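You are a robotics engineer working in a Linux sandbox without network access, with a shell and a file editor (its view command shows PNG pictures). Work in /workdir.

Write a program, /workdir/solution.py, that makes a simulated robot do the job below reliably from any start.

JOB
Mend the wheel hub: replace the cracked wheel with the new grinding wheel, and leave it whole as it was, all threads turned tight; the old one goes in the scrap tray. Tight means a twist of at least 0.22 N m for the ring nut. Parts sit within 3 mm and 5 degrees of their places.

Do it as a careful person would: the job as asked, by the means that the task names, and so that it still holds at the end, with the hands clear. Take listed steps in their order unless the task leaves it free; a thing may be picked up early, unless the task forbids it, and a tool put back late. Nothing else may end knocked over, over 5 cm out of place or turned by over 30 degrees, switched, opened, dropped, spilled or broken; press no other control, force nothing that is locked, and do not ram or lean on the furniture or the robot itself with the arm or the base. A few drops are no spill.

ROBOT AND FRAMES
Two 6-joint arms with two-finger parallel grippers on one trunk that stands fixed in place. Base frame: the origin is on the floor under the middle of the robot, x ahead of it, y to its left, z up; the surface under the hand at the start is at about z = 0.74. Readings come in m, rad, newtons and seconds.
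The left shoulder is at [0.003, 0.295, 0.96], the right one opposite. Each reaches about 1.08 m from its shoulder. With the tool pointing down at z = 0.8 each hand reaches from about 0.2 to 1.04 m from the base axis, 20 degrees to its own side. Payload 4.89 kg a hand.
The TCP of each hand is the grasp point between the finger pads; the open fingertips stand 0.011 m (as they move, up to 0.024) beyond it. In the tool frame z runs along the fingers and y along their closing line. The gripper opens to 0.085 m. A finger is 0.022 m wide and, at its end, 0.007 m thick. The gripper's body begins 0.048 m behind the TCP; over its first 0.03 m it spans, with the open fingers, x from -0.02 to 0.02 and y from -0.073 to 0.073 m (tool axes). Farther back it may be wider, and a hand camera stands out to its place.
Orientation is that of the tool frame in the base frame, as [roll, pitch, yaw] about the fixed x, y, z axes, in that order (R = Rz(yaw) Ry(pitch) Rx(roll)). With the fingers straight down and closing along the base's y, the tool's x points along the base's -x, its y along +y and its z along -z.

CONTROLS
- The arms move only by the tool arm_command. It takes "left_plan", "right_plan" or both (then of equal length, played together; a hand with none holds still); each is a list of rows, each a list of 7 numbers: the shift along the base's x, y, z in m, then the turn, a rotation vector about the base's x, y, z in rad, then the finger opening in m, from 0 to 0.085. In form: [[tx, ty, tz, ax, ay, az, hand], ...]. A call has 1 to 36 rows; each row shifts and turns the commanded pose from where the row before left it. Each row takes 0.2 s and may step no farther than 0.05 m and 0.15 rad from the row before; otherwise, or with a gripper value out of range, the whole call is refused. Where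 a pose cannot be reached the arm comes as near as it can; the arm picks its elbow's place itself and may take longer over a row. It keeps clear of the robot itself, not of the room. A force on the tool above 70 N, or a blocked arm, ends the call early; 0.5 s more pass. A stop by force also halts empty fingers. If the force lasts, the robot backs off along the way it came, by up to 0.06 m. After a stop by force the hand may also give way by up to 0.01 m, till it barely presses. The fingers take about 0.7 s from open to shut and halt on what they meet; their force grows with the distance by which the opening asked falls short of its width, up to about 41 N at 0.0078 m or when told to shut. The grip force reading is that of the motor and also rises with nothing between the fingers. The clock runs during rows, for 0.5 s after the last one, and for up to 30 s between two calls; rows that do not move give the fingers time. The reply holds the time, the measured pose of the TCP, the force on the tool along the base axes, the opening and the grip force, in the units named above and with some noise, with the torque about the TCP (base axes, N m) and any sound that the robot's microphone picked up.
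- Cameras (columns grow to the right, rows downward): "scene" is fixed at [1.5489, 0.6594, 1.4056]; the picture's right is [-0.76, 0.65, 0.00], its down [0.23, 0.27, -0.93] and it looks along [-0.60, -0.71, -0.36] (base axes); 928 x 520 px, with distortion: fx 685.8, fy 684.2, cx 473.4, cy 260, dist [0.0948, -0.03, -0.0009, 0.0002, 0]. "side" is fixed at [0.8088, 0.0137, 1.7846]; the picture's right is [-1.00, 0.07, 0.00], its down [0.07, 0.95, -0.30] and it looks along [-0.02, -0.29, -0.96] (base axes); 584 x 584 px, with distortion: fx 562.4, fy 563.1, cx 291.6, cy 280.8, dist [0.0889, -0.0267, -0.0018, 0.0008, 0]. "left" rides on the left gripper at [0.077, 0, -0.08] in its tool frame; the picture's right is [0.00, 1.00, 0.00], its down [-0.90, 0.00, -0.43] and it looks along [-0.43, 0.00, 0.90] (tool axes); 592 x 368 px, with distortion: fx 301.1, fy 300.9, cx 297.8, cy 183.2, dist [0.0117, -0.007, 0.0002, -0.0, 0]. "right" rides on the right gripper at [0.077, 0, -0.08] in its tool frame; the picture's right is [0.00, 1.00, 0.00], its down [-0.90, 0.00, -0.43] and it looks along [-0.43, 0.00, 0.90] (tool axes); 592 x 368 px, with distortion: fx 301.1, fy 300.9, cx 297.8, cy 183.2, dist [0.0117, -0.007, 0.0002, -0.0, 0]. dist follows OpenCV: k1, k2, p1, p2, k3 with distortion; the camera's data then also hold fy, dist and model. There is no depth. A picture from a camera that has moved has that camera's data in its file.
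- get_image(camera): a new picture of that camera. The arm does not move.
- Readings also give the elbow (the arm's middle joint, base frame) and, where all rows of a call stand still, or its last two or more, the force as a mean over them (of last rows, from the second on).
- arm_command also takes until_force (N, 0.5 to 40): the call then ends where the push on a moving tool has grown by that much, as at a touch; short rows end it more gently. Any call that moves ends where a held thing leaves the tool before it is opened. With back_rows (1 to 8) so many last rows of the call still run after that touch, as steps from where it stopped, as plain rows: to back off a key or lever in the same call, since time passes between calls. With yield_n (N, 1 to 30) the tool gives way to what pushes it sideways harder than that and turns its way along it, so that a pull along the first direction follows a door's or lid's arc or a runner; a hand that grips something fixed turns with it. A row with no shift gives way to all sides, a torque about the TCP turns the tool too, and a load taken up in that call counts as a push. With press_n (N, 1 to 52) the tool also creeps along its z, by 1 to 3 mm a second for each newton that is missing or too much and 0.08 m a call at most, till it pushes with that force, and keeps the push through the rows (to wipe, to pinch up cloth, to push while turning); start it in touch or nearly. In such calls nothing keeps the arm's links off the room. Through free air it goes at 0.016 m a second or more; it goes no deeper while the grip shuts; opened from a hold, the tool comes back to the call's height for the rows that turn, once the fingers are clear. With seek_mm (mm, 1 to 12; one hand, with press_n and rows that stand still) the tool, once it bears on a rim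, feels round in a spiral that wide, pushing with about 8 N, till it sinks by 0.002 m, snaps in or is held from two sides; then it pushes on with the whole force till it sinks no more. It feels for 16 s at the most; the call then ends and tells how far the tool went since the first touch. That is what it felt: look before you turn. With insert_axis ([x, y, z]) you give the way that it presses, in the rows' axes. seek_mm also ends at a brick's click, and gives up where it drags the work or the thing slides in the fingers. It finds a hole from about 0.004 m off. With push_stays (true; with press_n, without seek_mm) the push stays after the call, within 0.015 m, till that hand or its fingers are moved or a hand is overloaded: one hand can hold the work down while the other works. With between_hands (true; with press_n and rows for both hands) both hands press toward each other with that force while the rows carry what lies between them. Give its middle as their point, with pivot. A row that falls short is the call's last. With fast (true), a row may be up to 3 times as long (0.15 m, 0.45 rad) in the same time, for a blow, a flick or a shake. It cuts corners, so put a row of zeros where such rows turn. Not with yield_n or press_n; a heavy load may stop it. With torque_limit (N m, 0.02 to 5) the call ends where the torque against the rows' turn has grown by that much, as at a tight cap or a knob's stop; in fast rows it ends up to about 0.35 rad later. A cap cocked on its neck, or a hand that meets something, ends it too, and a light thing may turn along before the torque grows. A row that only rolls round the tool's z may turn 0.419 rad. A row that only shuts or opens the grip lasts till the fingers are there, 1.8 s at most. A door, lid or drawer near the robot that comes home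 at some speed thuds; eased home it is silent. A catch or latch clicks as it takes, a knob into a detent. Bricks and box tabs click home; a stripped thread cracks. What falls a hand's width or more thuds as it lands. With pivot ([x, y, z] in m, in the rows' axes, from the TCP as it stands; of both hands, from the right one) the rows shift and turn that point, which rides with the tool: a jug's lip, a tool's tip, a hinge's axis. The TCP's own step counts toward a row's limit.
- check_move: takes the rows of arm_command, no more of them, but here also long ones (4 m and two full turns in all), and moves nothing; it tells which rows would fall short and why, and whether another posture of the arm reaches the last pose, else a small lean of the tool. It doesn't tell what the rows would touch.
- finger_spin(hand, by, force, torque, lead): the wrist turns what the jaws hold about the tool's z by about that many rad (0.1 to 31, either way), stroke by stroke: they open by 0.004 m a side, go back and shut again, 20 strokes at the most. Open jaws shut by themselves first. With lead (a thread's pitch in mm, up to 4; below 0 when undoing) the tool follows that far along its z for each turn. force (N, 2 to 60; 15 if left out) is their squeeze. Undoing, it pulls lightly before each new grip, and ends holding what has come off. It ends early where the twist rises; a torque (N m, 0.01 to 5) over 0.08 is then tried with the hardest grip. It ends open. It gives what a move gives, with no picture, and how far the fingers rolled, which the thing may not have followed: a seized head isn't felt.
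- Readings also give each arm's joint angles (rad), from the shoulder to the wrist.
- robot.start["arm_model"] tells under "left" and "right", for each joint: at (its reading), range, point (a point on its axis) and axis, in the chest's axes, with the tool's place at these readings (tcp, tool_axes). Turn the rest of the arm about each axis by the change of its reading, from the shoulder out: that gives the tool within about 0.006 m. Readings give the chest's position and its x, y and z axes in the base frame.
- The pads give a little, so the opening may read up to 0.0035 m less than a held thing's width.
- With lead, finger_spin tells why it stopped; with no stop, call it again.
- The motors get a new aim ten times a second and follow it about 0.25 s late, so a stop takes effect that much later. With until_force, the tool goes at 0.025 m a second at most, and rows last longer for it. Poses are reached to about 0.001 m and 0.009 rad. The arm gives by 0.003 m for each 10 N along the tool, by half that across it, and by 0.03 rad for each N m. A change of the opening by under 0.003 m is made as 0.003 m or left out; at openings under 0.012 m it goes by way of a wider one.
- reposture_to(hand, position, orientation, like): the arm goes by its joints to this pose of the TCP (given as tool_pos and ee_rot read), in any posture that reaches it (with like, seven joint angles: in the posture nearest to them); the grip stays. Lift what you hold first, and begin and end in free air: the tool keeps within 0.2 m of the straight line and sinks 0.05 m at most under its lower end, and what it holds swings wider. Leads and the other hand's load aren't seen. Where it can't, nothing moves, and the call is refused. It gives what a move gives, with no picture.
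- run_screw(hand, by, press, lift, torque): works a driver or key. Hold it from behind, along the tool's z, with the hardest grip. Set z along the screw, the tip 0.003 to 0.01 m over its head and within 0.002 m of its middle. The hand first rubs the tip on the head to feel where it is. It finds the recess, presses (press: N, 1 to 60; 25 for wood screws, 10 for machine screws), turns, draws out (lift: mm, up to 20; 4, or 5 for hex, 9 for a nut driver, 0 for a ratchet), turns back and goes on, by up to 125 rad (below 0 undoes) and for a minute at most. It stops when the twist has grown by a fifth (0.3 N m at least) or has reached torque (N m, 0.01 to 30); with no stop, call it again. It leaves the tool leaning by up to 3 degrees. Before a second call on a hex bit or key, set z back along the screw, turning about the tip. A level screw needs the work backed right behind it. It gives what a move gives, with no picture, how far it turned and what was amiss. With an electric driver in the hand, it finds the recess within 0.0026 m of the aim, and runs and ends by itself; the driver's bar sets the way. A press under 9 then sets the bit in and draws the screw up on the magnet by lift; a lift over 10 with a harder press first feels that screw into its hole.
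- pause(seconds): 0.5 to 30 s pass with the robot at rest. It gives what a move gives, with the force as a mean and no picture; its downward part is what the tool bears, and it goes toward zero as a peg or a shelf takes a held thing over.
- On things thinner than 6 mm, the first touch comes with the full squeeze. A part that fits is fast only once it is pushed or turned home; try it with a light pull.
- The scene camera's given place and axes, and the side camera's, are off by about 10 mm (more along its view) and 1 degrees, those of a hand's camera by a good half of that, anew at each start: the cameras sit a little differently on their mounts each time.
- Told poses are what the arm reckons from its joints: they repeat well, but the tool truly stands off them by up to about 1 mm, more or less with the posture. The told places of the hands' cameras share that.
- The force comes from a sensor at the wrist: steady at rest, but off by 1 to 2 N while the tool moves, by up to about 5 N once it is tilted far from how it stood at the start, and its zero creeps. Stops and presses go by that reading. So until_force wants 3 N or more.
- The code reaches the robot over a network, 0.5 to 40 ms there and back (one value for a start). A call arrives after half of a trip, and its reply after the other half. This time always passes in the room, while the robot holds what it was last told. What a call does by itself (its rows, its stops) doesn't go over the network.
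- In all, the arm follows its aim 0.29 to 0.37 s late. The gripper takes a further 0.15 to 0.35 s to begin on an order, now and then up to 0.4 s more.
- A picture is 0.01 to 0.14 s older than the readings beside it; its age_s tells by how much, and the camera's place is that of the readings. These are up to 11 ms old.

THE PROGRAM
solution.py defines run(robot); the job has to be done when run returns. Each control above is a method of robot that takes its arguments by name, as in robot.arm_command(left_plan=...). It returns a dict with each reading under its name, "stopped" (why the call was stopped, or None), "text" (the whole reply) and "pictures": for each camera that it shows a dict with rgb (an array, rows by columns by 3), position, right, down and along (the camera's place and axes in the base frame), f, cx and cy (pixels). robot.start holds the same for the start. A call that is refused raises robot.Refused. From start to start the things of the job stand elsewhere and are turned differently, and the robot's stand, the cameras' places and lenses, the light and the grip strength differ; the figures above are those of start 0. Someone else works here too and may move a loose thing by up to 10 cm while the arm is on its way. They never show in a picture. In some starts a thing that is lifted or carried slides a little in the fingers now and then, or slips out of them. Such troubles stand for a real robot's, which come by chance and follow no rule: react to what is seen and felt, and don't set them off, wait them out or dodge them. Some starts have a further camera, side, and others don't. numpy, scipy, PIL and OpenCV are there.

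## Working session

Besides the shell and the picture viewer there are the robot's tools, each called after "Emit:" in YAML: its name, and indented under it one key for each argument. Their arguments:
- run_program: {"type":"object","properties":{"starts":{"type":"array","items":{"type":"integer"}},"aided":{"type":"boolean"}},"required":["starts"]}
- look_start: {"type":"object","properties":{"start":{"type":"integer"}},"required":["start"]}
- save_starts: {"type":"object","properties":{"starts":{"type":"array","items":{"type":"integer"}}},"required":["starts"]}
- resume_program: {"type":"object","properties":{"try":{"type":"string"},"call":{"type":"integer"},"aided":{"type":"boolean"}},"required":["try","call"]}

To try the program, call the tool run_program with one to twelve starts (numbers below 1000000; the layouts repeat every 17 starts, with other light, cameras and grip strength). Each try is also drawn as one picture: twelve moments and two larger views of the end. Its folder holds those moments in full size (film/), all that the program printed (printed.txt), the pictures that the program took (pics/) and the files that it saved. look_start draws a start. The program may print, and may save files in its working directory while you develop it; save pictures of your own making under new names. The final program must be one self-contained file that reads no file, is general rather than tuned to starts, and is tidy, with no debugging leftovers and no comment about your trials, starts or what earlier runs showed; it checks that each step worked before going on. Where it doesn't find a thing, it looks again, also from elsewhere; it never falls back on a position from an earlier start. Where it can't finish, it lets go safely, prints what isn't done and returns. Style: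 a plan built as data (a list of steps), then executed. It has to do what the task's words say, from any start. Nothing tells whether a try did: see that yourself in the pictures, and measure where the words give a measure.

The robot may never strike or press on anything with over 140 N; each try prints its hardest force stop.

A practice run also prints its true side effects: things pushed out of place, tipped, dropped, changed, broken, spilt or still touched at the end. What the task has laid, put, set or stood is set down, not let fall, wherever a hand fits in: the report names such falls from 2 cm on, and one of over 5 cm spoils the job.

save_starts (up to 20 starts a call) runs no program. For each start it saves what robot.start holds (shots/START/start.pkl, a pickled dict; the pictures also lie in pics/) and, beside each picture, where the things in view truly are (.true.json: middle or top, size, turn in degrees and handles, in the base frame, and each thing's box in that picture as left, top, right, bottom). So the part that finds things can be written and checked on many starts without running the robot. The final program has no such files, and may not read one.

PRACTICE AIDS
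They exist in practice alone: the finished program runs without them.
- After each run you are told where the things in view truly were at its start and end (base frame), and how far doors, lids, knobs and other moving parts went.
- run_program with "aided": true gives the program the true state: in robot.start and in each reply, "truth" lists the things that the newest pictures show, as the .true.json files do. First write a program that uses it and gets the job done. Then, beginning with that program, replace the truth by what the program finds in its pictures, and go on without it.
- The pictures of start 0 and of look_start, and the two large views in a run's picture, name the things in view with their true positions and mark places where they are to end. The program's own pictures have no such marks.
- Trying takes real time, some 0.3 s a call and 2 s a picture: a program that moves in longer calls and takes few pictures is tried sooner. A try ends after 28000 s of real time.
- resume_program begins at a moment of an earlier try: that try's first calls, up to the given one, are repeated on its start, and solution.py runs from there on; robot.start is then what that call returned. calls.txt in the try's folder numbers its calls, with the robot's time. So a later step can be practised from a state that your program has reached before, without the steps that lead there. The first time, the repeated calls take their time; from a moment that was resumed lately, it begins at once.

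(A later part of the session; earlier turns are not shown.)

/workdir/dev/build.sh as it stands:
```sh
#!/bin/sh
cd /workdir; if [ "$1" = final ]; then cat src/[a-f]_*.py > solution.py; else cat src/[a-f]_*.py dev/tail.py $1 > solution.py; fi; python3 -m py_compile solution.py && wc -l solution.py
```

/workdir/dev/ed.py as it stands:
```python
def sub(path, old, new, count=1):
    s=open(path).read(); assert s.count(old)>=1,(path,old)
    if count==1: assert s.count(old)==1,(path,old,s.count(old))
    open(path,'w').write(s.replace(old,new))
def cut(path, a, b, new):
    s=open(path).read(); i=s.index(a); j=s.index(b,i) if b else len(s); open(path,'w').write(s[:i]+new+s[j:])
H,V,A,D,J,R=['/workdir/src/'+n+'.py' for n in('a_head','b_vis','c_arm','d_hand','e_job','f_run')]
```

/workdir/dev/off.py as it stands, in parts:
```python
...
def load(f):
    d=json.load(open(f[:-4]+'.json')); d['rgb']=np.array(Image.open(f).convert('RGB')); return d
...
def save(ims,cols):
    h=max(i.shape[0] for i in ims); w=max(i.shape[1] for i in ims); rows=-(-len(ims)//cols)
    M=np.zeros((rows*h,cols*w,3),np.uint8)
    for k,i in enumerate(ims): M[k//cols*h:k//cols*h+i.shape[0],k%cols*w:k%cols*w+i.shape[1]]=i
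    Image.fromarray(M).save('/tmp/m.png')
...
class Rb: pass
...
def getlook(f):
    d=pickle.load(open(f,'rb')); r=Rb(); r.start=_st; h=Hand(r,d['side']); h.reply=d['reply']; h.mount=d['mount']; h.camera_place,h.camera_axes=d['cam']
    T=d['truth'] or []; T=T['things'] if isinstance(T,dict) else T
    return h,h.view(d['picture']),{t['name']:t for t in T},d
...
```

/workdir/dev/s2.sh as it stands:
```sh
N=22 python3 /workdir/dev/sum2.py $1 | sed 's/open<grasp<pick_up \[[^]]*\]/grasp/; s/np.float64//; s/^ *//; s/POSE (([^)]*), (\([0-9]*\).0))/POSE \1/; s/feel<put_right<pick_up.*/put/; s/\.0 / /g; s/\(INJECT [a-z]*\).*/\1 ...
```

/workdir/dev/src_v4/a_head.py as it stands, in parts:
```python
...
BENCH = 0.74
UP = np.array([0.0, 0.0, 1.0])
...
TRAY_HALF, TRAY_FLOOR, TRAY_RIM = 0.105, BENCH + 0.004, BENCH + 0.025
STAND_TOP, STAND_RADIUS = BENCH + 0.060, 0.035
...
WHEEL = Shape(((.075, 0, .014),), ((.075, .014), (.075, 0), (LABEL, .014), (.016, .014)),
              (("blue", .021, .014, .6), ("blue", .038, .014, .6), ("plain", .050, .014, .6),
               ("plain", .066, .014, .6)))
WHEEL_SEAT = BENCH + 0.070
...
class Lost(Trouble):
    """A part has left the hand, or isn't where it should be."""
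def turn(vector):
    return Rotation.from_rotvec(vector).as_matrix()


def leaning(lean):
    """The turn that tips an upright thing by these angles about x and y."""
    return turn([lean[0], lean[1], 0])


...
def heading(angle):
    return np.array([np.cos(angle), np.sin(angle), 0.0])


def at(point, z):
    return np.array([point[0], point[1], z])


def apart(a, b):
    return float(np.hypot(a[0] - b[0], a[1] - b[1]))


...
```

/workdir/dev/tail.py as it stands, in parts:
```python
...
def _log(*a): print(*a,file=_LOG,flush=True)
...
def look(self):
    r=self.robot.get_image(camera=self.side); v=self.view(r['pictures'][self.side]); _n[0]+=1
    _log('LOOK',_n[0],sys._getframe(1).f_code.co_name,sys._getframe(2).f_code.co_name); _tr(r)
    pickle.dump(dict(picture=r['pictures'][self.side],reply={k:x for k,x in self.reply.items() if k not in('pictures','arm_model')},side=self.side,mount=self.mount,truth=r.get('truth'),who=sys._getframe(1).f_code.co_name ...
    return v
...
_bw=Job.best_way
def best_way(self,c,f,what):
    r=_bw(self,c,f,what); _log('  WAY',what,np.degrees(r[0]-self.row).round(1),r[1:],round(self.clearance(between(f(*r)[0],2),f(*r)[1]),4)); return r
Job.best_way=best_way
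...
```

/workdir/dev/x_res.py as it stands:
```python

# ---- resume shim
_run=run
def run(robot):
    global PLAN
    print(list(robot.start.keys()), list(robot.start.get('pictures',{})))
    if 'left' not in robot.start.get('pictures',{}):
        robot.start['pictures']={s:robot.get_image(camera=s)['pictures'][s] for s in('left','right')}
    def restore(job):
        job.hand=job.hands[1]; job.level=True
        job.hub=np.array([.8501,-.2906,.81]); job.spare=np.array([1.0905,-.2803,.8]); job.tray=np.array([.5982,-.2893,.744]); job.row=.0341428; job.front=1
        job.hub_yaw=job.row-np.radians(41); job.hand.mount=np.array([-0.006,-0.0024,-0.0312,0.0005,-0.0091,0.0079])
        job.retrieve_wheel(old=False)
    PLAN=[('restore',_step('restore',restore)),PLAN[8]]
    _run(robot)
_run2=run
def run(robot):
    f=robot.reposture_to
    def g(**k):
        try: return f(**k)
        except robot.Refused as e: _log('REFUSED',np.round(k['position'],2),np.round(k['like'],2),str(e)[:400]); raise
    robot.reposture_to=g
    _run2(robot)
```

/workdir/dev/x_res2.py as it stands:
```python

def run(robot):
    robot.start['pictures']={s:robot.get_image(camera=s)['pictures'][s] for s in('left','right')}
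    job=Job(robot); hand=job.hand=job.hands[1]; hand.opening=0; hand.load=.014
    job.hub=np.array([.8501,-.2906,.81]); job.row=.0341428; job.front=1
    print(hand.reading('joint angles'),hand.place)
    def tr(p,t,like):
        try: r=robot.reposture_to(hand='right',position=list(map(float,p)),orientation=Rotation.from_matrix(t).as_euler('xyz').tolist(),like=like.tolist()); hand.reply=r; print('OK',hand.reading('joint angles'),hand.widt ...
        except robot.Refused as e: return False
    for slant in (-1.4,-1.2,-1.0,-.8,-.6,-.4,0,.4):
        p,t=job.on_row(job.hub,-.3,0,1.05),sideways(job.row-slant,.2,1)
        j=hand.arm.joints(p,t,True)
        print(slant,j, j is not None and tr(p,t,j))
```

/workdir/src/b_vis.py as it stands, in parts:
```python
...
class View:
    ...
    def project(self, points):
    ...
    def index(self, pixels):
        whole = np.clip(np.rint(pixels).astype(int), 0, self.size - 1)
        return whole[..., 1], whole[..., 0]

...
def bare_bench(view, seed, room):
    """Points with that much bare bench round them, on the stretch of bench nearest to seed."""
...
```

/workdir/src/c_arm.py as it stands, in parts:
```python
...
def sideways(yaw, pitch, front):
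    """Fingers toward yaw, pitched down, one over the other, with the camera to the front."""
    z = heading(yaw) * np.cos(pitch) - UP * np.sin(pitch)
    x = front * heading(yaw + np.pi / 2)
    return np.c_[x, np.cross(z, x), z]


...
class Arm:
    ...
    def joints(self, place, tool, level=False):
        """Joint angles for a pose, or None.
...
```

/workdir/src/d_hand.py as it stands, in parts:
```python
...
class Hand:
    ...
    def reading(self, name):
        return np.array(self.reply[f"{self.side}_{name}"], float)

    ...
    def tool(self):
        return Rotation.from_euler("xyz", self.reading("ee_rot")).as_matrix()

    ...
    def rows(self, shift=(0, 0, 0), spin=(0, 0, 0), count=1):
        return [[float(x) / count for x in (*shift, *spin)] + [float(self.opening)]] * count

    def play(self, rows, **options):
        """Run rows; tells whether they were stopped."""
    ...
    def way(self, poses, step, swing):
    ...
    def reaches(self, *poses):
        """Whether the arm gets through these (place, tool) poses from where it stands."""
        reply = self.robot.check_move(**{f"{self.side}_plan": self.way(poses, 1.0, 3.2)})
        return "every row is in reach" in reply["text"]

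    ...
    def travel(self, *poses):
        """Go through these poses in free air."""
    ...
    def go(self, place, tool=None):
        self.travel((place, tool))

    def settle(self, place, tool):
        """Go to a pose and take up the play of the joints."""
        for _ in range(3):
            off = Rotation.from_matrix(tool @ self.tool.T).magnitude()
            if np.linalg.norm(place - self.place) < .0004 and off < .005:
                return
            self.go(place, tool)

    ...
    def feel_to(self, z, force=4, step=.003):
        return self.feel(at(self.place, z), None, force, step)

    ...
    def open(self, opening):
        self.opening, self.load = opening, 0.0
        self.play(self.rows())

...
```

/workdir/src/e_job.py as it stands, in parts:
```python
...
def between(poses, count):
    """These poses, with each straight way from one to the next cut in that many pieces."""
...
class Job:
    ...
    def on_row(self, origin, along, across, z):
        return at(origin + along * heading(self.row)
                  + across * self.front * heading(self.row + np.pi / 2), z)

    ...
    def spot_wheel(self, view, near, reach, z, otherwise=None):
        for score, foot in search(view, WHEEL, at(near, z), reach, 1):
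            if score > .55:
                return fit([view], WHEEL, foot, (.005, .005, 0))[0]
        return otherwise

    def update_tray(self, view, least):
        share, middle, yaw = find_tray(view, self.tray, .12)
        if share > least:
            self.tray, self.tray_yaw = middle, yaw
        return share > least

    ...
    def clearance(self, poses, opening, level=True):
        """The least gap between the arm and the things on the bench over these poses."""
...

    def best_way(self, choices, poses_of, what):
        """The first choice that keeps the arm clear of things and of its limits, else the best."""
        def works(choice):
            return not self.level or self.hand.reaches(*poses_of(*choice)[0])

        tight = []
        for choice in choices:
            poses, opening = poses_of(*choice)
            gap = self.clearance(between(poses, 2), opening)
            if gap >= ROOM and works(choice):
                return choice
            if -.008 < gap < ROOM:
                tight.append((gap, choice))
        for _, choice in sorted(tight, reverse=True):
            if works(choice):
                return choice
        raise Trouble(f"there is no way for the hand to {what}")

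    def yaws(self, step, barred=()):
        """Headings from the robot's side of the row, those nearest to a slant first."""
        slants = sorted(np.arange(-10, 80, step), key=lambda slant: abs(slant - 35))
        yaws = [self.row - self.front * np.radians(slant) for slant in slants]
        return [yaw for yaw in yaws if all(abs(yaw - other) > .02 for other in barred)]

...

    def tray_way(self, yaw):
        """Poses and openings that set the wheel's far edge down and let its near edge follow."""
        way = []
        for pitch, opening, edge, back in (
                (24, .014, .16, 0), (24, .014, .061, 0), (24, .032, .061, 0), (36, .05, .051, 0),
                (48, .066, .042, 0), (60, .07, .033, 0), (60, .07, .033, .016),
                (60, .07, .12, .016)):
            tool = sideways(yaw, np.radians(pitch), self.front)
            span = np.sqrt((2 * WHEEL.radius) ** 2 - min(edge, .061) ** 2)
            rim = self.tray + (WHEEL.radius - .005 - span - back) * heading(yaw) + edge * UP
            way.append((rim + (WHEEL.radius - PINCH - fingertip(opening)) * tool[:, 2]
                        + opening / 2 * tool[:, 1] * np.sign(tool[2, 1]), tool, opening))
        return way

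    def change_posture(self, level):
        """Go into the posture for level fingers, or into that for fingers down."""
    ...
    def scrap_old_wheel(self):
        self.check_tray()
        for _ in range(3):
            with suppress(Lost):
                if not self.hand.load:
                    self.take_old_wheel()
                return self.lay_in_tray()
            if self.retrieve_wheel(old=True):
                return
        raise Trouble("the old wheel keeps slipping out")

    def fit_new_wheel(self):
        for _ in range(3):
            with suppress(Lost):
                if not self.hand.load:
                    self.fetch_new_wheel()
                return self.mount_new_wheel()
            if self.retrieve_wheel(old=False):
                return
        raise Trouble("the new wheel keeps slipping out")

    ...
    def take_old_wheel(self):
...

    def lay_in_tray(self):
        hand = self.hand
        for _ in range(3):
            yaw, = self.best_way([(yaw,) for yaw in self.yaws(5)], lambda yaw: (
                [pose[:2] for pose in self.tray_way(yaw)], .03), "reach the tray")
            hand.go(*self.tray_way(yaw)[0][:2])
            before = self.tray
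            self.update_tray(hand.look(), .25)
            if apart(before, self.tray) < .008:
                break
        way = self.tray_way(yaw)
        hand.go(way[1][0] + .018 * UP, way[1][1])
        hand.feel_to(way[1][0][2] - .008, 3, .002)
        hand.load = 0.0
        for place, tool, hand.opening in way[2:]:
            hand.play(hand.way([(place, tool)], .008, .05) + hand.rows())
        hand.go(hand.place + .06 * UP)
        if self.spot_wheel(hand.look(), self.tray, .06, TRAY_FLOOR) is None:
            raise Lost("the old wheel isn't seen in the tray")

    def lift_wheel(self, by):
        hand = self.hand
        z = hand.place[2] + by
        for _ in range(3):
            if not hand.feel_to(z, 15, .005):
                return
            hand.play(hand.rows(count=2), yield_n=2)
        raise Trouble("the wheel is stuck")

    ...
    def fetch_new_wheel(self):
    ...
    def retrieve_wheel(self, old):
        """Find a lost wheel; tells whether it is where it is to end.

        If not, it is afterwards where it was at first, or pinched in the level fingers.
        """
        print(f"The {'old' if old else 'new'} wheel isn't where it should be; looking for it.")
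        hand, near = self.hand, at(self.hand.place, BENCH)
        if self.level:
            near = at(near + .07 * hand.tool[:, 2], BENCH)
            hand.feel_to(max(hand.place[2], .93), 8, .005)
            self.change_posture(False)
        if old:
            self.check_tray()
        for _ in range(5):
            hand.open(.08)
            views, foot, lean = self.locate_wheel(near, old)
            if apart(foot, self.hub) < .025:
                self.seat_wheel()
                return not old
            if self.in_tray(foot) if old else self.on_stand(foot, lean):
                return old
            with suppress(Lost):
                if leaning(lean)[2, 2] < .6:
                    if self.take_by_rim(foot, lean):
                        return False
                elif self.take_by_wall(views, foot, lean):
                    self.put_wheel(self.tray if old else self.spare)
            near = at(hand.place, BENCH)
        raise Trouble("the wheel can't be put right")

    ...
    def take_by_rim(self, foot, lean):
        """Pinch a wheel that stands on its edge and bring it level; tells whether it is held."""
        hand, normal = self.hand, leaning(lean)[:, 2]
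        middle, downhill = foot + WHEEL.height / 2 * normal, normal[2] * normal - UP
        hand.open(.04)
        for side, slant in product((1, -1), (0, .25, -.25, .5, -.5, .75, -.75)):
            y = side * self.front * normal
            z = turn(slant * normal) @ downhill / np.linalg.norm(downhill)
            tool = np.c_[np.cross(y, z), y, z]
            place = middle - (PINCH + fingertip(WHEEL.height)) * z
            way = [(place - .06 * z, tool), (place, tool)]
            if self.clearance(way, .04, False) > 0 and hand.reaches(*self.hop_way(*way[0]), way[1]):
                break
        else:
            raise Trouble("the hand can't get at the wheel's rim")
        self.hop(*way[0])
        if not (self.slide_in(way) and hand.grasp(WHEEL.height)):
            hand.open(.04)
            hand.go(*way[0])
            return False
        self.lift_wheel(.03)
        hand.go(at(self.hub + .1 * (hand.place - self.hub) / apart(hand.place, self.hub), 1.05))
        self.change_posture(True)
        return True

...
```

Emit:
resume_program:
  try: "039_start30"
  call: 263
  aided: true

```text
start 30: the program ran to its end; ended at 382 s after 8 calls; force stops 0; side effects: hub wheel is still touched; picture: runs/042_start30/film.png
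truly, at the start (base frame, m): grinding wheel middle [1.09, -0.28, 0.807], turned -180.0 degrees; outer flange middle [0.85, -0.29, 0.834], turned -180.0 degrees; thrust washer middle [0.85, -0.29, 0.847], turned -180.0 degrees; ring nut middle [0.85, -0.29, 0.857], turned -180.0 degrees; nose cap middle [0.85, -0.29, 0.873], turned -180.0 degrees; cracked wheel middle [0.85, -0.29, 0.817], turned -180.0 degrees; hub tray top [0.6, -0.29, 0.744], turned -180.0 degrees; scrap tray middle [0.6, -0.29, 0.752], turned -180.0 degrees
truly, at the end (base frame, m): grinding wheel middle [0.572, -0.232, 1.034], turned -119.0 degrees; outer flange middle [0.36, -0.24, 0.75], turned 180.0 degrees; thrust washer middle [0.436, -0.38, 0.743], turned 177.0 degrees; ring nut middle [0.437, -0.293, 0.747], turned 106.0 degrees; nose cap middle [0.436, -0.192, 0.748], turned -180.0 degrees; cracked wheel middle [0.608, -0.296, 0.751], turned -180.0 degrees; hub tray top [0.6, -0.29, 0.744], turned -180.0 degrees; scrap tray middle [0.6, -0.29, 0.752], turned -180.0 degrees
[-0.028  0.012  0.     1.799  1.812  1.573 -0.061] [ 0.5495 -0.3001  1.0499]
OK [-0.536  0.145  0.     1.937  1.023  0.447 -1.108] 0.014 381.1
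-1.4 [-0.5357  0.1548  0.      1.9312  0.996   0.4439 -1.1305] True
OK [-0.571  0.01   0.     2.128  1.321  0.314 -0.84 ] 0.014 382.3
-1.2 [-0.5702  0.0173  0.      2.1237  1.2896  0.3062 -0.8749] True
-1.0 None False
-0.8 None False
-0.6 [-0.5351 -0.0574  0.      2.156   0.0493 -0.4463 -2.0085] False
-0.4 [-0.4378 -0.1768  0.      2.2387  0.1859 -0.7224 -1.803 ] False
0 [-0.0931 -0.205   0.      2.2529  0.2755 -1.4462 -1.5962] False
0.4 [ 0.2407 -0.0225  0.      2.0984  0.2632 -2.1636 -1.4338] False
```

```bash
cd /workdir && python3 - <<'E'
s=open('dev/x_res2.py').read()
i=s.index('    for slant in (-1.4')
s=s[:i]+'''    p=job.on_row(job.hub,-.3,0,1.05)
    for slant in (-1.4,):
        t=sideways(job.row-slant,0,1); j=hand.arm.joints(p,t,True); print(slant,j, j is not None and tr(p,t,j))
    for slant in (-.6,0):
        t=sideways(job.row-slant,0,1); print(hand.reaches((p,t))); hand.go(p,t); print(hand.reading('joint angles'),hand.arm.joints(p,t,True),hand.reply['t'])
'''
open('dev/x_res2.py','w').write(s)
E
dev/build.sh dev/x_res2.py; python3 - <<'E'
import pickle,numpy as np
s=pickle.load(open('/workdir/shots/0/start.pkl','rb'))
for h in('left','right'): print(np.round(s['arm_model'][h]['axis'],1).tolist(),np.round(s['arm_model'][h]['range'],2).tolist())
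E
```

```text
1960 solution.py
[[0.0, 0.0, -1.0], [0.4, 0.9, 0.0], [0.0, 0.0, 0.0], [0.4, 0.9, 0.0], [-0.4, -0.9, 0.0], [0.9, -0.4, -0.0], [0.0, -0.0, 1.0]] [[-2.97, 2.97], [-1.66, 1.95], [0.0, 0.0], [0.03, 2.86], [-1.15, 4.76], [-2.97, 2.97], [-3.05, 3.05]]
[[0.0, 0.0, 1.0], [0.2, 1.0, 0.0], [0.0, 0.0, 0.0], [0.2, 1.0, 0.0], [-0.2, -1.0, 0.0], [-1.0, 0.2, 0.0], [-0.0, -0.0, -1.0]] [[-2.97, 2.97], [-1.66, 1.95], [0.0, 0.0], [0.03, 2.86], [-1.15, 4.76], [-2.97, 2.97], [-3.05, 3.05]]
```

Emit:
resume_program:
  try: "039_start30"
  call: 263
  aided: true

```text
start 30: the program crashed; ended at 382 s after 5 calls; force stops 0; side effects: hub wheel is still touched; picture: runs/043_start30/film.png
truly, at the start (base frame, m): grinding wheel middle [1.09, -0.28, 0.807], turned -180.0 degrees; outer flange middle [0.85, -0.29, 0.834], turned -180.0 degrees; thrust washer middle [0.85, -0.29, 0.847], turned -180.0 degrees; ring nut middle [0.85, -0.29, 0.857], turned -180.0 degrees; nose cap middle [0.85, -0.29, 0.873], turned -180.0 degrees; cracked wheel middle [0.85, -0.29, 0.817], turned -180.0 degrees; hub tray top [0.6, -0.29, 0.744], turned -180.0 degrees; scrap tray middle [0.6, -0.29, 0.752], turned -180.0 degrees
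truly, at the end (base frame, m): grinding wheel middle [0.545, -0.21, 1.043], turned -103.0 degrees; outer flange middle [0.36, -0.24, 0.75], turned 180.0 degrees; thrust washer middle [0.436, -0.38, 0.743], turned 177.0 degrees; ring nut middle [0.437, -0.293, 0.747], turned 106.0 degrees; nose cap middle [0.436, -0.192, 0.748], turned -180.0 degrees; cracked wheel middle [0.608, -0.296, 0.751], turned -180.0 degrees; hub tray top [0.6, -0.29, 0.744], turned -180.0 degrees; scrap tray middle [0.6, -0.29, 0.752], turned -180.0 degrees
[-0.026  0.012  0.     1.796  1.808  1.574 -0.065] [ 0.5498 -0.2999  1.0505]
OK [-0.527  0.262  0.     1.864  0.695  0.449 -1.452] 0.0144 381.6
-1.4 [-0.5455  0.3016  0.      1.8522  0.5829  0.4088 -1.5708] True
False
Traceback (most recent call last):
  File "solution.py", line 1960, in run
    t=sideways(job.row-slant,0,1); print(hand.reaches((p,t))); hand.go(p,t); print(hand.reading('joint angles'),hand.arm.joints(p,t,True),hand.reply['t'])
                                                               ~~~~~~~^^^^^
  File "solution.py", line 709, in go
    self.travel((place, tool))
    ~~~~~~~~~~~^^^^^^^^^^^^^^^
  File "solution.py", line 702, in travel
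    if self.play(self.checked_way(way, step, swing) + self.rows()):
                 ~~~~~~~~~~~~~~~~^^^^^^^^^^^^^^^^^^
  File "solution.py", line 695, in checked_way
    raise Trouble("a pose is out of reach")
<run_path>.Trouble: a pose is out of reach
```

```bash
cd /workdir && python3 - <<'E'
s=open('dev/x_res2.py').read()
i=s.index('    for slant in (-.6,0)')
s=s[:i]+'''    hand.settle(p,t)
    print(hand.reading('joint angles'))
    t=sideways(job.row+.4,0,1); rows=hand.way([(p,t)],.02,.07)
    print(robot.check_move(right_plan=rows)['text'][:600])
    hand.play(rows+hand.rows()); print(hand.reading('joint angles'),hand.arm.joints(p,t,True),hand.reply['t'],hand.reply['stopped'],hand.place,hand.tool[:,2],t[:,2])
'''
open('dev/x_res2.py','w').write(s)
E
dev/build.sh dev/x_res2.py
```

```text
1963 solution.py
```

Emit:
resume_program:
  try: "039_start30"
  call: 263
  aided: true

```text
start 30: the program crashed; ended at 385 s after 6 calls; force stops 0; side effects: hub wheel is still touched; picture: runs/044_start30/film.png
truly, at the start (base frame, m): grinding wheel middle [1.09, -0.28, 0.807], turned -180.0 degrees; outer flange middle [0.85, -0.29, 0.834], turned -180.0 degrees; thrust washer middle [0.85, -0.29, 0.847], turned -180.0 degrees; ring nut middle [0.85, -0.29, 0.857], turned -180.0 degrees; nose cap middle [0.85, -0.29, 0.873], turned -180.0 degrees; cracked wheel middle [0.85, -0.29, 0.817], turned -180.0 degrees; hub tray top [0.6, -0.29, 0.744], turned -180.0 degrees; scrap tray middle [0.6, -0.29, 0.752], turned -180.0 degrees
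truly, at the end (base frame, m): grinding wheel middle [0.552, -0.206, 1.051], turned -106.0 degrees; outer flange middle [0.36, -0.24, 0.75], turned 180.0 degrees; thrust washer middle [0.436, -0.38, 0.743], turned 177.0 degrees; ring nut middle [0.437, -0.293, 0.747], turned 106.0 degrees; nose cap middle [0.436, -0.192, 0.748], turned -180.0 degrees; cracked wheel middle [0.608, -0.296, 0.751], turned -180.0 degrees; hub tray top [0.6, -0.29, 0.744], turned -180.0 degrees; scrap tray middle [0.6, -0.29, 0.752], turned -180.0 degrees
[-0.028  0.012  0.     1.799  1.812  1.573 -0.061] [ 0.5495 -0.3001  1.0499]
OK [-0.527  0.264  0.     1.862  0.688  0.449 -1.457] 0.014 381.6
-1.4 [-0.5455  0.3016  0.      1.8522  0.5829  0.4088 -1.5708] True
Traceback (most recent call last):
  File "solution.py", line 1959, in run
    hand.settle(p,t)
    ~~~~~~~~~~~^^^^^
  File "solution.py", line 717, in settle
    self.go(place, tool)
    ~~~~~~~^^^^^^^^^^^^^
  File "solution.py", line 709, in go
    self.travel((place, tool))
    ~~~~~~~~~~~^^^^^^^^^^^^^^^
  File "solution.py", line 703, in travel
    raise Trouble("the hand was stopped on its way")
<run_path>.Trouble: the hand was stopped on its way
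```

```bash
cd /workdir/dev && grep "stopped in" ../runs/044_start30/log.txt | cut -c1-400; cat > t24.py <<'E'
from off import *
from off import _st
r=Rb(); r.start=_st
for side,hub,row in [(1,(.85,-.29),0),(1,(.8,-.24),0),(1,(.8,-.34),0),(1,(.85,-.19),0),(0,(.806,.255),np.pi/4),(0,(.771,.29),np.pi/4)]:
    j=Job(r); j.hand=j.hands[side]; j.hub=at(hub,WHEEL_SEAT); j.row=row; j.front=-np.sign(j.hub@heading(row+np.pi/2)); j.tray=at(j.hub-.25*heading(row),TRAY_FLOOR+.014); j.tray_yaw=row; j.spare=at(j.hub+.24*heading(row),STAND_TOP)
    out=[]
    for s in range(-180,180,10):
        g=j.clearance(between([p[:2] for p in j.tray_way(row-j.front*np.radians(s))],2),.03,False)
        if g>-.01: out.append((s,round(float(g),3)))
    print(hub,j.front,out)
E
python3 t24.py
```

```text
(0.85, -0.29) 1.0 [(-170, 0.0), (-160, 0.009), (10, 0.012), (20, 0.012), (30, 0.012), (40, 0.012), (50, 0.001), (80, 0.006), (90, 0.012), (100, 0.012), (110, 0.012), (120, 0.012), (130, 0.012), (140, 0.012), (150, 0.012), (160, 0.012), (170, 0.0)]
(0.8, -0.24) 1.0 [(-170, 0.0), (-160, 0.006), (10, 0.012), (20, 0.012), (30, 0.012), (40, 0.003), (80, 0.012), (90, 0.012), (100, 0.012), (110, 0.012), (120, 0.012), (130, 0.012), (140, 0.012), (150, 0.012), (160, 0.012), (170, 0.0)]
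(0.8, -0.34) 1.0 [(-170, 0.0), (-160, 0.012), (20, 0.012), (30, 0.012), (40, 0.012), (50, 0.003), (90, 0.012), (100, 0.012), (110, 0.012), (120, 0.012), (130, 0.012), (140, 0.012), (150, 0.012), (160, 0.012), (170, 0.0)]
(0.85, -0.19) 1.0 [(-170, 0.0), (-160, 0.004), (10, 0.012), (20, 0.012), (30, 0.012), (40, 0.002), (70, 0.005), (80, 0.012), (90, 0.012), (100, 0.012), (110, 0.012), (120, 0.012), (130, 0.012)]
(0.806, 0.255) 1.0 [(-170, 0.0), (-160, 0.011), (-40, -0.006), (-30, 0.012), (-20, 0.006), (10, 0.001), (20, 0.012), (30, 0.012), (40, 0.012), (50, 0.012), (60, 0.012), (70, 0.012), (80, 0.012), (90, 0.012), (100, 0.012), (110, 0.012), (120, 0.012), (150, 0.012), (160, 0.012), (170, 0.0)]
(0.771, 0.29) 1.0 [(-170, 0.0), (-160, 0.012), (-150, 0.012), (-40, -0.006), (-30, 0.012), (-20, 0.006), (10, 0.001), (20, 0.012), (30, 0.012), (40, 0.012), (50, 0.012), (60, 0.012), (70, 0.012), (80, 0.012), (90, 0.012), (100, 0.012), (110, 0.012), (120, 0.012), (150, 0.012), (160, 0.012), (170, 0.0)]
```

```bash
cd /workdir && cat > /tmp/e.py <<'E'
import sys; sys.path.insert(0,'/workdir/dev')
from ed import *
sub(J,'''                if not self.hand.load:
                    self.take_old_wheel()
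''','''                self.take_old_wheel()
''')
sub(J,'''                if not self.hand.load:
                    self.fetch_new_wheel()
''','''                self.fetch_new_wheel()
''')
sub(J,'''        If not, it is afterwards where it was at first, or pinched in the level fingers.
''','''        If not, it is afterwards back where it was at first.  One that stands on its edge is
        laid flat in the tray on the way.
''')
sub(J,'''                    if self.take_by_rim(foot, lean):
                        return False
''','''                    if self.take_by_rim(foot, lean):
                        self.lay_in_tray(0.0 if old else WHEEL.height)
''')
sub(J,'''"""Pinch a wheel that stands on its edge and bring it level; tells whether it is held."""''','''"""Pinch a wheel that stands on its edge and lift it; tells whether it is held."""''')
sub(J,'''        hand.go(at(self.hub + .1 * (hand.place - self.hub) / apart(hand.place, self.hub), 1.05))
        self.change_posture(True)
''','''        beside_hub = self.hub + .1 * (hand.place - self.hub) / apart(hand.place, self.hub)
        hand.travel((at(beside_hub, 1.05), None), (at(self.tray, 1.05), self.down))
''')
sub(J,'''    def best_way(self, choices, poses_of, what):''','''    def best_way(self, choices, poses_of, what, level=True):''')
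sub(J,"return not self.level or self.hand.reaches(*poses_of(*choice)[0])","return self.level != level or self.hand.reaches(*poses_of(*choice)[0])")
sub(J,"gap = self.clearance(between(poses, 2), opening)","gap = self.clearance(between(poses, 2), opening, level)")
sub(J,'''    def tray_way(self, yaw):''','''    def tray_way(self, yaw, pile):''')
sub(J,'''            rim = self.tray + (WHEEL.radius - .005 - span - back) * heading(yaw) + edge * UP
''','''            ahead = WHEEL.radius - .005 - pile - span - back
            rim = self.tray + ahead * heading(yaw) + (pile + edge) * UP
''')
cut(J,'    def lay_in_tray(self):','    def lift_wheel','''    def lay_in_tray(self, pile=0.0):
        """Lay the pinched wheel flat in the tray, which is already filled that high."""
        hand = self.hand
        for _ in range(3):
            yaw, = self.best_way([(yaw,) for yaw in self.yaws(5)],
                                 lambda yaw: ([pose[:2] for pose in self.tray_way(yaw, pile)], .03),
                                 "reach the tray", self.level)
            hand.go(*self.tray_way(yaw, pile)[0][:2])
            before = self.tray
            self.update_tray(hand.look(), .25)
            if apart(before, self.tray) < .008:
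                break
        way = self.tray_way(yaw, pile)
        hand.go(way[1][0] + .018 * UP, way[1][1])
        hand.feel_to(way[1][0][2] - .008, 3, .002)
        hand.load = 0.0
        for place, tool, hand.opening in way[2:]:
            hand.play(hand.way([(place, tool)], .008, .05) + hand.rows())
        hand.go(hand.place + .06 * UP)
        if self.spot_wheel(hand.look(), self.tray, .06, TRAY_FLOOR + pile) is None:
            raise Lost("the wheel isn't seen in the tray")

''')
s=open('/workdir/dev/tail.py').read()
s=s.replace("def best_way(self,c,f,what):\n    r=_bw(self,c,f,what);","def best_way(self,c,f,what,level=True):\n    r=_bw(self,c,f,what,level);").replace("f(*r)[1]),4)); return r","f(*r)[1],level),4)); return r")
open('/workdir/dev/tail.py','w').write(s)
E
python3 /tmp/e.py; awk 'length>100{print FILENAME":"FNR": "$0}' src/*.py; sed -i "s/    print(list(robot.start.keys.*/    pass/" dev/x_res.py; dev/build.sh dev/x_res.py
```

```text
1971 solution.py
```

Emit:
resume_program:
  try: "038_start30"
  call: 221
  aided: true

```text
start 30: the program ran to its end; ended at 549 s after 182 calls; force stops 0; side effects: hub wheel is still touched; picture: runs/045_start30/film.png
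truly, at the start (base frame, m): grinding wheel middle [1.09, -0.28, 0.807], turned -180.0 degrees; outer flange middle [0.85, -0.29, 0.834], turned -180.0 degrees; thrust washer middle [0.85, -0.29, 0.847], turned -180.0 degrees; ring nut middle [0.85, -0.29, 0.857], turned -180.0 degrees; nose cap middle [0.85, -0.29, 0.873], turned -180.0 degrees; cracked wheel middle [0.85, -0.29, 0.817], turned -180.0 degrees; hub tray top [0.6, -0.29, 0.744], turned -180.0 degrees; scrap tray middle [0.6, -0.29, 0.752], turned -180.0 degrees
truly, at the end (base frame, m): grinding wheel middle [0.85, -0.29, 0.817], turned -177.0 degrees; outer flange middle [0.36, -0.24, 0.75], turned 180.0 degrees; thrust washer middle [0.436, -0.38, 0.743], turned 177.0 degrees; ring nut middle [0.437, -0.293, 0.747], turned 106.0 degrees; nose cap middle [0.436, -0.192, 0.748], turned -180.0 degrees; cracked wheel middle [0.608, -0.296, 0.751], turned -180.0 degrees; hub tray top [0.6, -0.29, 0.744], turned -180.0 degrees; leaflet middle [0.945, -0.488, 0.873], turned 178.0 degrees; scrap tray middle [0.6, -0.29, 0.752], turned -180.0 degrees
The new wheel isn't where it should be; looking for it.
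The new wheel is on, the hub is whole and tight, and the old wheel is in the tray.
```

```bash
cd /workdir && python3 dev/sum.py 045 | cut -c1-260
```

```text
## 045_start30
  WHEEL AT [ 0.9878 -0.2694  0.8145] tilt 90.6 new [ 0.987 -0.27   0.815]t90 old [ 0.608 -0.296  0.751]t0
    NOREACH look_down [array([ 0.5474, -0.2562,  1.02  ])]
    NOREACH look_down [array([ 0.5474, -0.2562,  1.05  ])]
    NOREACH look_down [array([ 0.5474, -0.2562,  1.08  ])]
    NOREACH look_down [array([ 0.5474, -0.2562,  1.11  ])]
    NOREACH look_down [array([ 0.5474, -0.2562,  1.14  ])]
    NOREACH look_down [array([ 0.5475, -0.2562,  0.9448]), array([ 0.4796, -0.279 ,  1.02  ]), array([ 0.4796, -0.279 ,  1.02  ])]
    NOREACH look_down [array([ 0.5475, -0.2562,  0.9448]), array([ 0.4024, -0.3049,  1.02  ]), array([ 0.4024, -0.3049,  1.02  ])]
  WHEEL AT [ 0.6011 -0.2821  0.7643] tilt 0.7 new [ 0.599 -0.283  0.765]t180 old [ 0.608 -0.296  0.751]t0
  WHEEL AT [ 1.0915 -0.2837  0.8034] tilt 0.7 new [ 1.092 -0.282  0.807]t180 old [ 0.608 -0.296  0.751]t0
  WHEEL SLIDE [-0.0019  0.0015  0.    ] true [ 0.849 -0.29   0.917]
  put the new wheel on SEEK4 524.0 ['[-0.0009, 0.0005, -0.0297]']
```

```bash
cd /workdir && cat > /tmp/e.py <<'E'
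import sys; sys.path.insert(0,'/workdir/dev')
from ed import *
sub(J,'''        """Pinch a wheel that stands on its edge and lift it; tells whether it is held."""
        hand, normal = self.hand, leaning(lean)[:, 2]
        middle, downhill = foot + WHEEL.height / 2 * normal, normal[2] * normal - UP
''','''        """Pinch a wheel that stands on its edge and lift it; tells whether it is held.

        Its faces are alike; a pinched wheel falls far edge first, so the far face counts as top.
        """
        hand, normal = self.hand, leaning(lean)[:, 2]
        middle, downhill = foot + WHEEL.height / 2 * normal, normal[2] * normal - UP
        normal = normal * np.sign(normal @ (UP + .2 * heading(self.row)))
''')
E
python3 /tmp/e.py; cat > dev/x_edge.py <<'E'

# ---- fault injection: stand each wheel on its edge once
import random
_rng=random.Random(); _done=set()
def _stand(job,key):
    if key in _done: return
    _done.add(key); hand=job.hand
    for _ in range(300):
        along=_rng.uniform(.11,.14) if key=='new' else _rng.uniform(-.27,-.2)
        yaw=job.row-np.radians(_rng.uniform(20,100)); t=sideways(yaw,np.radians(_rng.uniform(35,60)),1)@turn([0,0,-np.pi/2])
        if t[2,0]<0: t=t@turn([0,0,np.pi])
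        mid=job.on_row(job.hub,along,0,(BENCH if key=='new' else TRAY_FLOOR)+.075); p=mid-.07*t[:,2]
        if key=='new' and abs(heading(yaw)@heading(job.row))>.5: continue
        way=[(at(hand.place,1.0),hand.tool),(p+.15*UP,t),(p+.01*UP,t),(p-.06*t[:,2],t)]
        if job.clearance(way[1:],.04)>.003 and hand.reaches(*way): break
    else: _log('INJECT none'); return
    hand.travel(*way[:3]); hand.feel_to(p[2]-.01,3,.002); hand.open(.04); hand.go(*way[3]); hand.go(*way[1])
    _log('INJECT',key,mid); raise Lost('x')
_lay,_mount=Job.lay_in_tray,Job.mount_new_wheel
def lay_in_tray(job,*a):
    if job.level: _stand(job,'old')
    return _lay(job,*a)
def mount_new_wheel(job):
    _stand(job,'new'); return _mount(job)
Job.lay_in_tray,Job.mount_new_wheel=lay_in_tray,mount_new_wheel
PLAN=PLAN[:9]
E
dev/build.sh dev/x_edge.py
```

```text
1978 solution.py
```

Emit:
run_program:
  starts: [3,7,12,14]
  aided: true

```text
start 3: the program ran to its end; ended at 643 s after 461 calls; force stops 0; side effects: hub wheel is still touched; picture: runs/046_start3/film.png
truly, at the start (base frame, m): grinding wheel middle [0.969, 0.431, 0.807], turned -135.0 degrees; outer flange middle [0.806, 0.255, 0.834], turned -135.0 degrees; thrust washer middle [0.806, 0.255, 0.847], turned -135.0 degrees; ring nut middle [0.806, 0.255, 0.857], turned -135.0 degrees; nose cap middle [0.806, 0.255, 0.873], turned -135.0 degrees; cracked wheel middle [0.806, 0.255, 0.817], turned -135.0 degrees; hub tray top [0.629, 0.078, 0.744], turned -135.0 degrees; scrap tray middle [0.629, 0.078, 0.752], turned -135.0 degrees
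truly, at the end (base frame, m): grinding wheel middle [0.806, 0.254, 0.817], turned 44.0 degrees; outer flange middle [0.413, -0.061, 0.75], turned -135.0 degrees; thrust washer middle [0.572, -0.104, 0.743], turned -135.0 degrees; ring nut middle [0.5, -0.048, 0.747], turned -178.0 degrees; nose cap middle [0.441, 0.025, 0.748], turned -135.0 degrees; cracked wheel middle [0.641, 0.084, 0.751], turned 110.0 degrees; hub tray top [0.629, 0.078, 0.744], turned -135.0 degrees; leaflet middle [0.938, 0.017, 0.873], turned -138.0 degrees; scrap tray middle [0.629, 0.078, 0.752], turned -135.0 degrees
The old wheel isn't where it should be; looking for it.
The new wheel isn't where it should be; looking for it.
The new wheel is on, the hub is whole and tight, and the old wheel is in the tray.

start 7: the program ran to its end; ended at 361 s after 240 calls; force stops 0; side effects: none; picture: runs/046_start7/film.png
truly, at the start (base frame, m): grinding wheel middle [1.09, -0.28, 0.807], turned -180.0 degrees; outer flange middle [0.85, -0.29, 0.834], turned -180.0 degrees; thrust washer middle [0.85, -0.29, 0.847], turned -180.0 degrees; ring nut middle [0.85, -0.29, 0.857], turned -180.0 degrees; nose cap middle [0.85, -0.29, 0.873], turned -180.0 degrees; cracked wheel middle [0.85, -0.29, 0.817], turned -180.0 degrees; hub tray top [0.6, -0.29, 0.744], turned -180.0 degrees; leaflet middle [0.825, -0.533, 0.873], turned -176.0 degrees; scrap tray middle [0.6, -0.29, 0.752], turned -180.0 degrees
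truly, at the end (base frame, m): grinding wheel middle [1.09, -0.28, 0.807], turned -180.0 degrees; outer flange middle [0.351, -0.239, 0.75], turned 180.0 degrees; thrust washer middle [0.432, -0.383, 0.743], turned 180.0 degrees; ring nut middle [0.423, -0.291, 0.747], turned 108.0 degrees; nose cap middle [0.428, -0.19, 0.748], turned 168.0 degrees; cracked wheel middle [0.65, -0.296, 0.818], turned 128.0 degrees; hub tray top [0.6, -0.29, 0.744], turned -180.0 degrees; leaflet middle [0.825, -0.533, 0.873], turned -176.0 degrees; scrap tray middle [0.6, -0.29, 0.752], turned -180.0 degrees
The old wheel isn't where it should be; looking for it.
Couldn't lay the cracked wheel in the scrap tray: the wheel is nowhere to be seen.
Not done: lay the cracked wheel in the scrap tray; put the new wheel on.

start 12: the program ran to its end; ended at 36 s after 32 calls; force stops 0; side effects: none; picture: runs/046_start12/film.png
truly, at the start (base frame, m): grinding wheel middle [1.04, -0.28, 0.807], turned -180.0 degrees; outer flange middle [0.8, -0.29, 0.834], turned -180.0 degrees; thrust washer middle [0.8, -0.29, 0.847], turned -180.0 degrees; ring nut middle [0.8, -0.29, 0.857], turned 180.0 degrees; nose cap middle [0.8, -0.29, 0.873], turned -180.0 degrees; cracked wheel middle [0.8, -0.29, 0.817], turned 180.0 degrees; hub tray top [0.55, -0.29, 0.744], turned -180.0 degrees; scrap tray middle [0.55, -0.29, 0.752], turned -180.0 degrees
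truly, at the end (base frame, m): grinding wheel middle [1.04, -0.28, 0.807], turned -180.0 degrees; outer flange middle [0.8, -0.29, 0.834], turned -180.0 degrees; thrust washer middle [0.8, -0.29, 0.847], turned -180.0 degrees; ring nut middle [0.8, -0.29, 0.857], turned 180.0 degrees; nose cap middle [0.8, -0.29, 0.873], turned -180.0 degrees; cracked wheel middle [0.8, -0.29, 0.817], turned 180.0 degrees; hub tray top [0.55, -0.29, 0.744], turned -180.0 degrees; scrap tray middle [0.55, -0.29, 0.752], turned -180.0 degrees
Couldn't find the new wheel, the tray and room on the bench: there is no room on the bench for the parts.
Not done: find the new wheel, the tray and room on the bench; take the cap off; unscrew the nut; take the washer off; take the flange off; lay the cracked wheel in the scrap tray; put the new wheel on.

start 14: the program ran to its end; ended at 649 s after 466 calls; force stops 0; side effects: hub wheel is still touched; picture: runs/046_start14/film.png
truly, at the start (base frame, m): grinding wheel middle [0.933, 0.467, 0.807], turned -135.0 degrees; outer flange middle [0.771, 0.29, 0.834], turned -135.0 degrees; thrust washer middle [0.771, 0.29, 0.847], turned -135.0 degrees; ring nut middle [0.771, 0.29, 0.857], turned -135.0 degrees; nose cap middle [0.771, 0.29, 0.873], turned -135.0 degrees; cracked wheel middle [0.771, 0.29, 0.817], turned -135.0 degrees; hub tray top [0.594, 0.113, 0.744], turned -135.0 degrees; scrap tray middle [0.594, 0.113, 0.752], turned -135.0 degrees; leaflet middle [0.864, 0.011, 0.873], turned -133.0 degrees
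truly, at the end (base frame, m): grinding wheel middle [0.771, 0.29, 0.817], turned 86.0 degrees; outer flange middle [0.373, -0.027, 0.75], turned -135.0 degrees; thrust washer middle [0.53, -0.071, 0.743], turned -135.0 degrees; ring nut middle [0.463, -0.011, 0.747], turned -175.0 degrees; nose cap middle [0.403, 0.057, 0.748], turned -135.0 degrees; cracked wheel middle [0.603, 0.116, 0.751], turned 100.0 degrees; hub tray top [0.594, 0.113, 0.744], turned -135.0 degrees; scrap tray middle [0.594, 0.113, 0.752], turned -135.0 degrees; leaflet middle [0.864, 0.011, 0.873], turned -133.0 degrees
The old wheel isn't where it should be; looking for it.
The new wheel isn't where it should be; looking for it.
The new wheel is on, the hub is whole and tight, and the old wheel is in the tray.
```

```bash
cd /workdir && python3 dev/sum.py 046 | cut -c1-260 | sed 's/NOREACH \([a-z_<>]*\).*/NOREACH \1/' | uniq -c
```

```text
      1 ## 046_start12
      1   <run_path>.Trouble: there is no room on the bench for the parts
      1 ## 046_start14
      1   lay the cracked wheel in  301.4 feel<feel_to<_stand                p=[0.5655 0.1468 0.8613] F=[-0.7, -1.5, -4.5] Tz=0.22 w=0.0141 STOP {'unti 
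      1   INJECT old [0.6176 0.127  0.819 ]
      1   WHEEL AT [0.6098 0.1297 0.8189] tilt 90.3 new [0.933 0.467 0.807]t0 old [0.61  0.131 0.819]t90
      7     NOREACH look_down
      1   WHEEL AT [0.6036 0.1163 0.7509] tilt 0.2 new [0.933 0.467 0.807]t0 old [0.603 0.116 0.751]t180
      1   put the new wheel on 435.5 feel<feel_to<_stand                p=[0.8196 0.4108 0.8672] F=[0.0, -0.7, -4.1] Tz=0.07 w=0.0141 STOP {'until 
      1   INJECT new [0.8597 0.3838 0.815 ]
      1   WHEEL AT [0.8387 0.4001 0.8142] tilt 90.0 new [0.838 0.4   0.815]t90 old [0.603 0.116 0.751]t180
      7     NOREACH look_down
      1   WHEEL AT [0.592  0.1128 0.7672] tilt 0.8 new [0.592 0.113 0.765]t180 old [0.603 0.116 0.751]t180
      1   WHEEL AT [0.9319 0.4662 0.8065] tilt 0.2 new [0.931 0.467 0.807]t180 old [0.603 0.116 0.751]t180
      1   WHEEL SLIDE [-0.0012 -0.0001  0.    ] true [0.773 0.289 0.917]
      1   put the new wheel on SEEK4 622.0 ['[-0.0042, 0.0004, -0.032]']
      1 ## 046_start3
      1   lay the cracked wheel in  292.1 feel<feel_to<_stand                p=[0.6315 0.1215 0.8799] F=[-3.8, -1.2, -1.7] Tz=0.16 w=0.0141 STOP {'unti 
      1   INJECT old [0.6662 0.1118 0.819 ]
      1   WHEEL AT [0.64   0.1197 0.819 ] tilt 90.0 new [0.969 0.431 0.807]t0 old [0.641 0.12  0.819]t90
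      7     NOREACH look_down
      1   WHEEL AT [0.6417 0.0841 0.751 ] tilt 0.3 new [0.969 0.431 0.807]t0 old [0.641 0.084 0.751]t180
      1   put the new wheel on 422.6 feel<feel_to<_stand                p=[0.8549 0.3603 0.8673] F=[-3.2, -1.4, -0.6] Tz=0.23 w=0.0141 STOP {'unti 
      1   INJECT new [0.8984 0.3483 0.815 ]
      1   WHEEL AT [0.8242 0.3703 0.8147] tilt 90.0 new [0.824 0.37  0.815]t90 old [0.641 0.084 0.751]t180
      7     NOREACH look_down
      1   WHEEL AT [0.6257 0.0813 0.7664] tilt 0.9 new [0.625 0.081 0.765]t180 old [0.641 0.084 0.751]t180
      1   WHEEL AT [0.968  0.4318 0.8069] tilt 0.2 new [0.968 0.432 0.807]t180 old [0.641 0.084 0.751]t180
      1   WHEEL SLIDE [0.0034 0.0003 0.    ] true [0.81  0.255 0.917]
      1   put the new wheel on SEEK4 616.7 ['[-0.0005, 0.0026, -0.0011]']
      1 ## 046_start7
      3     NOREACH _stand
      1   lay the cracked wheel in  296.1 feel<feel_to<_stand                p=[ 0.6211 -0.2609  0.8721] F=[-1.6, 0.1, -1.1] Tz=0.12 w=0.014 STOP {'unt 
      1   INJECT old [ 0.6479 -0.2954  0.819 ]
      1     r=_lw(self,*a); _log('  WHEEL AT',r[1]+leaning(r[2])[:,2]*.007,'tilt',np.degrees(np.linalg.norm(r[2])).round(1)); return r new [ 1.09  -0.28   0.807]t0 old [ 0.65  -0.296  0.818]t90
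      1   <run_path>.Trouble: the wheel is nowhere to be seen
```

```bash
cd /workdir && grep -v "^   T" runs/046_start12/log.txt | sed 's/np.float64//g; s/array//g' | awk '/== find the new/{on=1} on' | cut -c1-200 | head -40; grep "^  hub" runs/038_start12/log.txt | sed 's/array//g'; cd dev; rm -f /tmp/m.png; cat > t25.py <<'E'
from off import *
ims=[]
for f in sys.argv[1:]:
    h,v,T,d=getlook('/workdir/runs/'+f+'.pkl'); rgb=np.asarray(d['picture']['rgb'])[...,:3].copy()
    tray=np.array(T['scrap tray']['centre'],float); row=np.radians(T['scrap tray'].get('turn',180)-180) if 0 else 0
    seed=at(tray-.17*heading(row),BENCH)
    pts=bare_bench(v,seed,.048)
    for p in v.project(pts): cv2.circle(rgb,tuple(p.astype(int)),1,(0,255,0),-1)
    smooth = cv2.GaussianBlur(v.tone, (0, 0), 1.2)
    slope = np.sqrt((cv2.Sobel(smooth, cv2.CV_32F, 1, 0, scale=1 / 8) ** 2+ cv2.Sobel(smooth, cv2.CV_32F, 0, 1, scale=1 / 8) ** 2).sum(2))
    print(f,len(pts),np.median(slope))
    ims+=[rgb,np.dstack([slope > max(.016, 4 * np.median(slope)),~v.colours['plain'],~v.clear]).astype(np.uint8)*255]
save(ims,2)
E
python3 t25.py 046_start12/look06 046_start12/look07 038_start12/look06
```

```text
== find the new wheel, the tray and room on the bench
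   search [(0.84, ([ 1.0267, -0.3091,  0.8   ]))]
   search [(0.93, ([ 1.0247, -0.2791,  0.8   ]))]
   search []
   search [(0.86, ([ 1.0417, -0.2831,  0.8   ]))]
   search [(0.86, ([ 1.0407, -0.2781,  0.8   ]))]
   search []
   search []
   search []
   find_tray [(0.8367), ([ 0.5175, -0.3276,  0.744 ]), (0.0)]
   find_tray [(0.9065), ([ 0.5363, -0.2845,  0.744 ]), (0.0)]
   find_tray [(0.8252), ([ 0.5438, -0.2976,  0.744 ]), (0.0)]
   find_tray [(0.966), ([ 0.5457, -0.2938,  0.744 ]), (0.0)]
   find_tray [(0.1294), ([ 0.5494, -0.292 ,  0.744 ]), (0.0)]
   find_tray [(0.6791), ([ 0.5457, -0.2901,  0.744 ]), (0.0)]
   find_tray [(0.0), ([ 0.8007, -0.2901,  0.744 ]), (0.0)]
   find_tray [(0.6993), ([ 0.5457, -0.2901,  0.744 ]), (0.0)]
29.7 travel<go<survey                   p=[ 0.7984 -0.2301  1.0191] F=[0.1, -0.1, -0.3] Tz=-0.02 w=0.0851   
LOOK 5 survey g
   fit [([ 0.8007, -0.2901,  0.81  ]), ([0., 0.]), ([ 0.0024,  0.0047,  0.0079, -0.0041, -0.0024,  0.006 ]), (0.922)]
   search [(0.87, ([ 1.0413, -0.2791,  0.8   ]))]
   fit [([ 1.0414, -0.2794,  0.8   ]), ([0., 0.]), ([0., 0., 0., 0., 0., 0.]), (0.9476)]
33.4 travel<go<survey                   p=[ 0.3724 -0.1995  1.0405] F=[1.0, 0.0, 0.0] Tz=0.01 w=0.0851   
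LOOK 6 survey g
   find_tray [(0.8888), ([ 0.5522, -0.2903,  0.744 ]), (0.0)]
35.2 travel<go<survey                   p=[ 0.4494 -0.1924  1.1202] F=[0.4, -0.7, -0.3] Tz=-0.01 w=0.0851   
LOOK 7 survey g
   find_tray [(0.9789), ([ 0.5507, -0.2898,  0.744 ]), (0.0)]
Traceback (most recent call last):
  File "solution.py", line 1948, in g
    try: step(job,*a)
         ~~~~^^^^^^^^
  File "solution.py", line 929, in survey
    raise Trouble("there is no room on the bench for the parts")
<run_path>.Trouble: there is no room on the bench for the parts

35.2 open<let_go<run                    p=[ 0.4494 -0.1924  1.1202] F=[0.4, -0.7, -0.3] Tz=-0.01 w=0.0851   
35.2 feel<feel_to<let_go                p=[ 0.4494 -0.1924  1.1202] F=[0.4, -0.7, -0.3] Tz=-0.01 w=0.0851  {'until_force': 6} 
  hub [ 0.8006 -0.2902  0.81  ] spare [ 1.0418 -0.2808  0.8   ] tray [ 0.5511 -0.2905  0.744 ] 0.0 row 0.030783591914614918 spots [([ 0.3852, -0.1917,  0.74  ]), ([ 0.3852, -0.2797,  0.74  ]), ([ 0.3852, -0.3677,  0.74  ]), ([ 0.3052, -0.2317,  0.74  ])] mount [ 0.0025  0.0044  0.0079 -0.003  -0.0017  0.0004]
046_start12/look06 4690 0.009938031
046_start12/look07 4591 0.009850993
038_start12/look06 4693 0.009956549
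```

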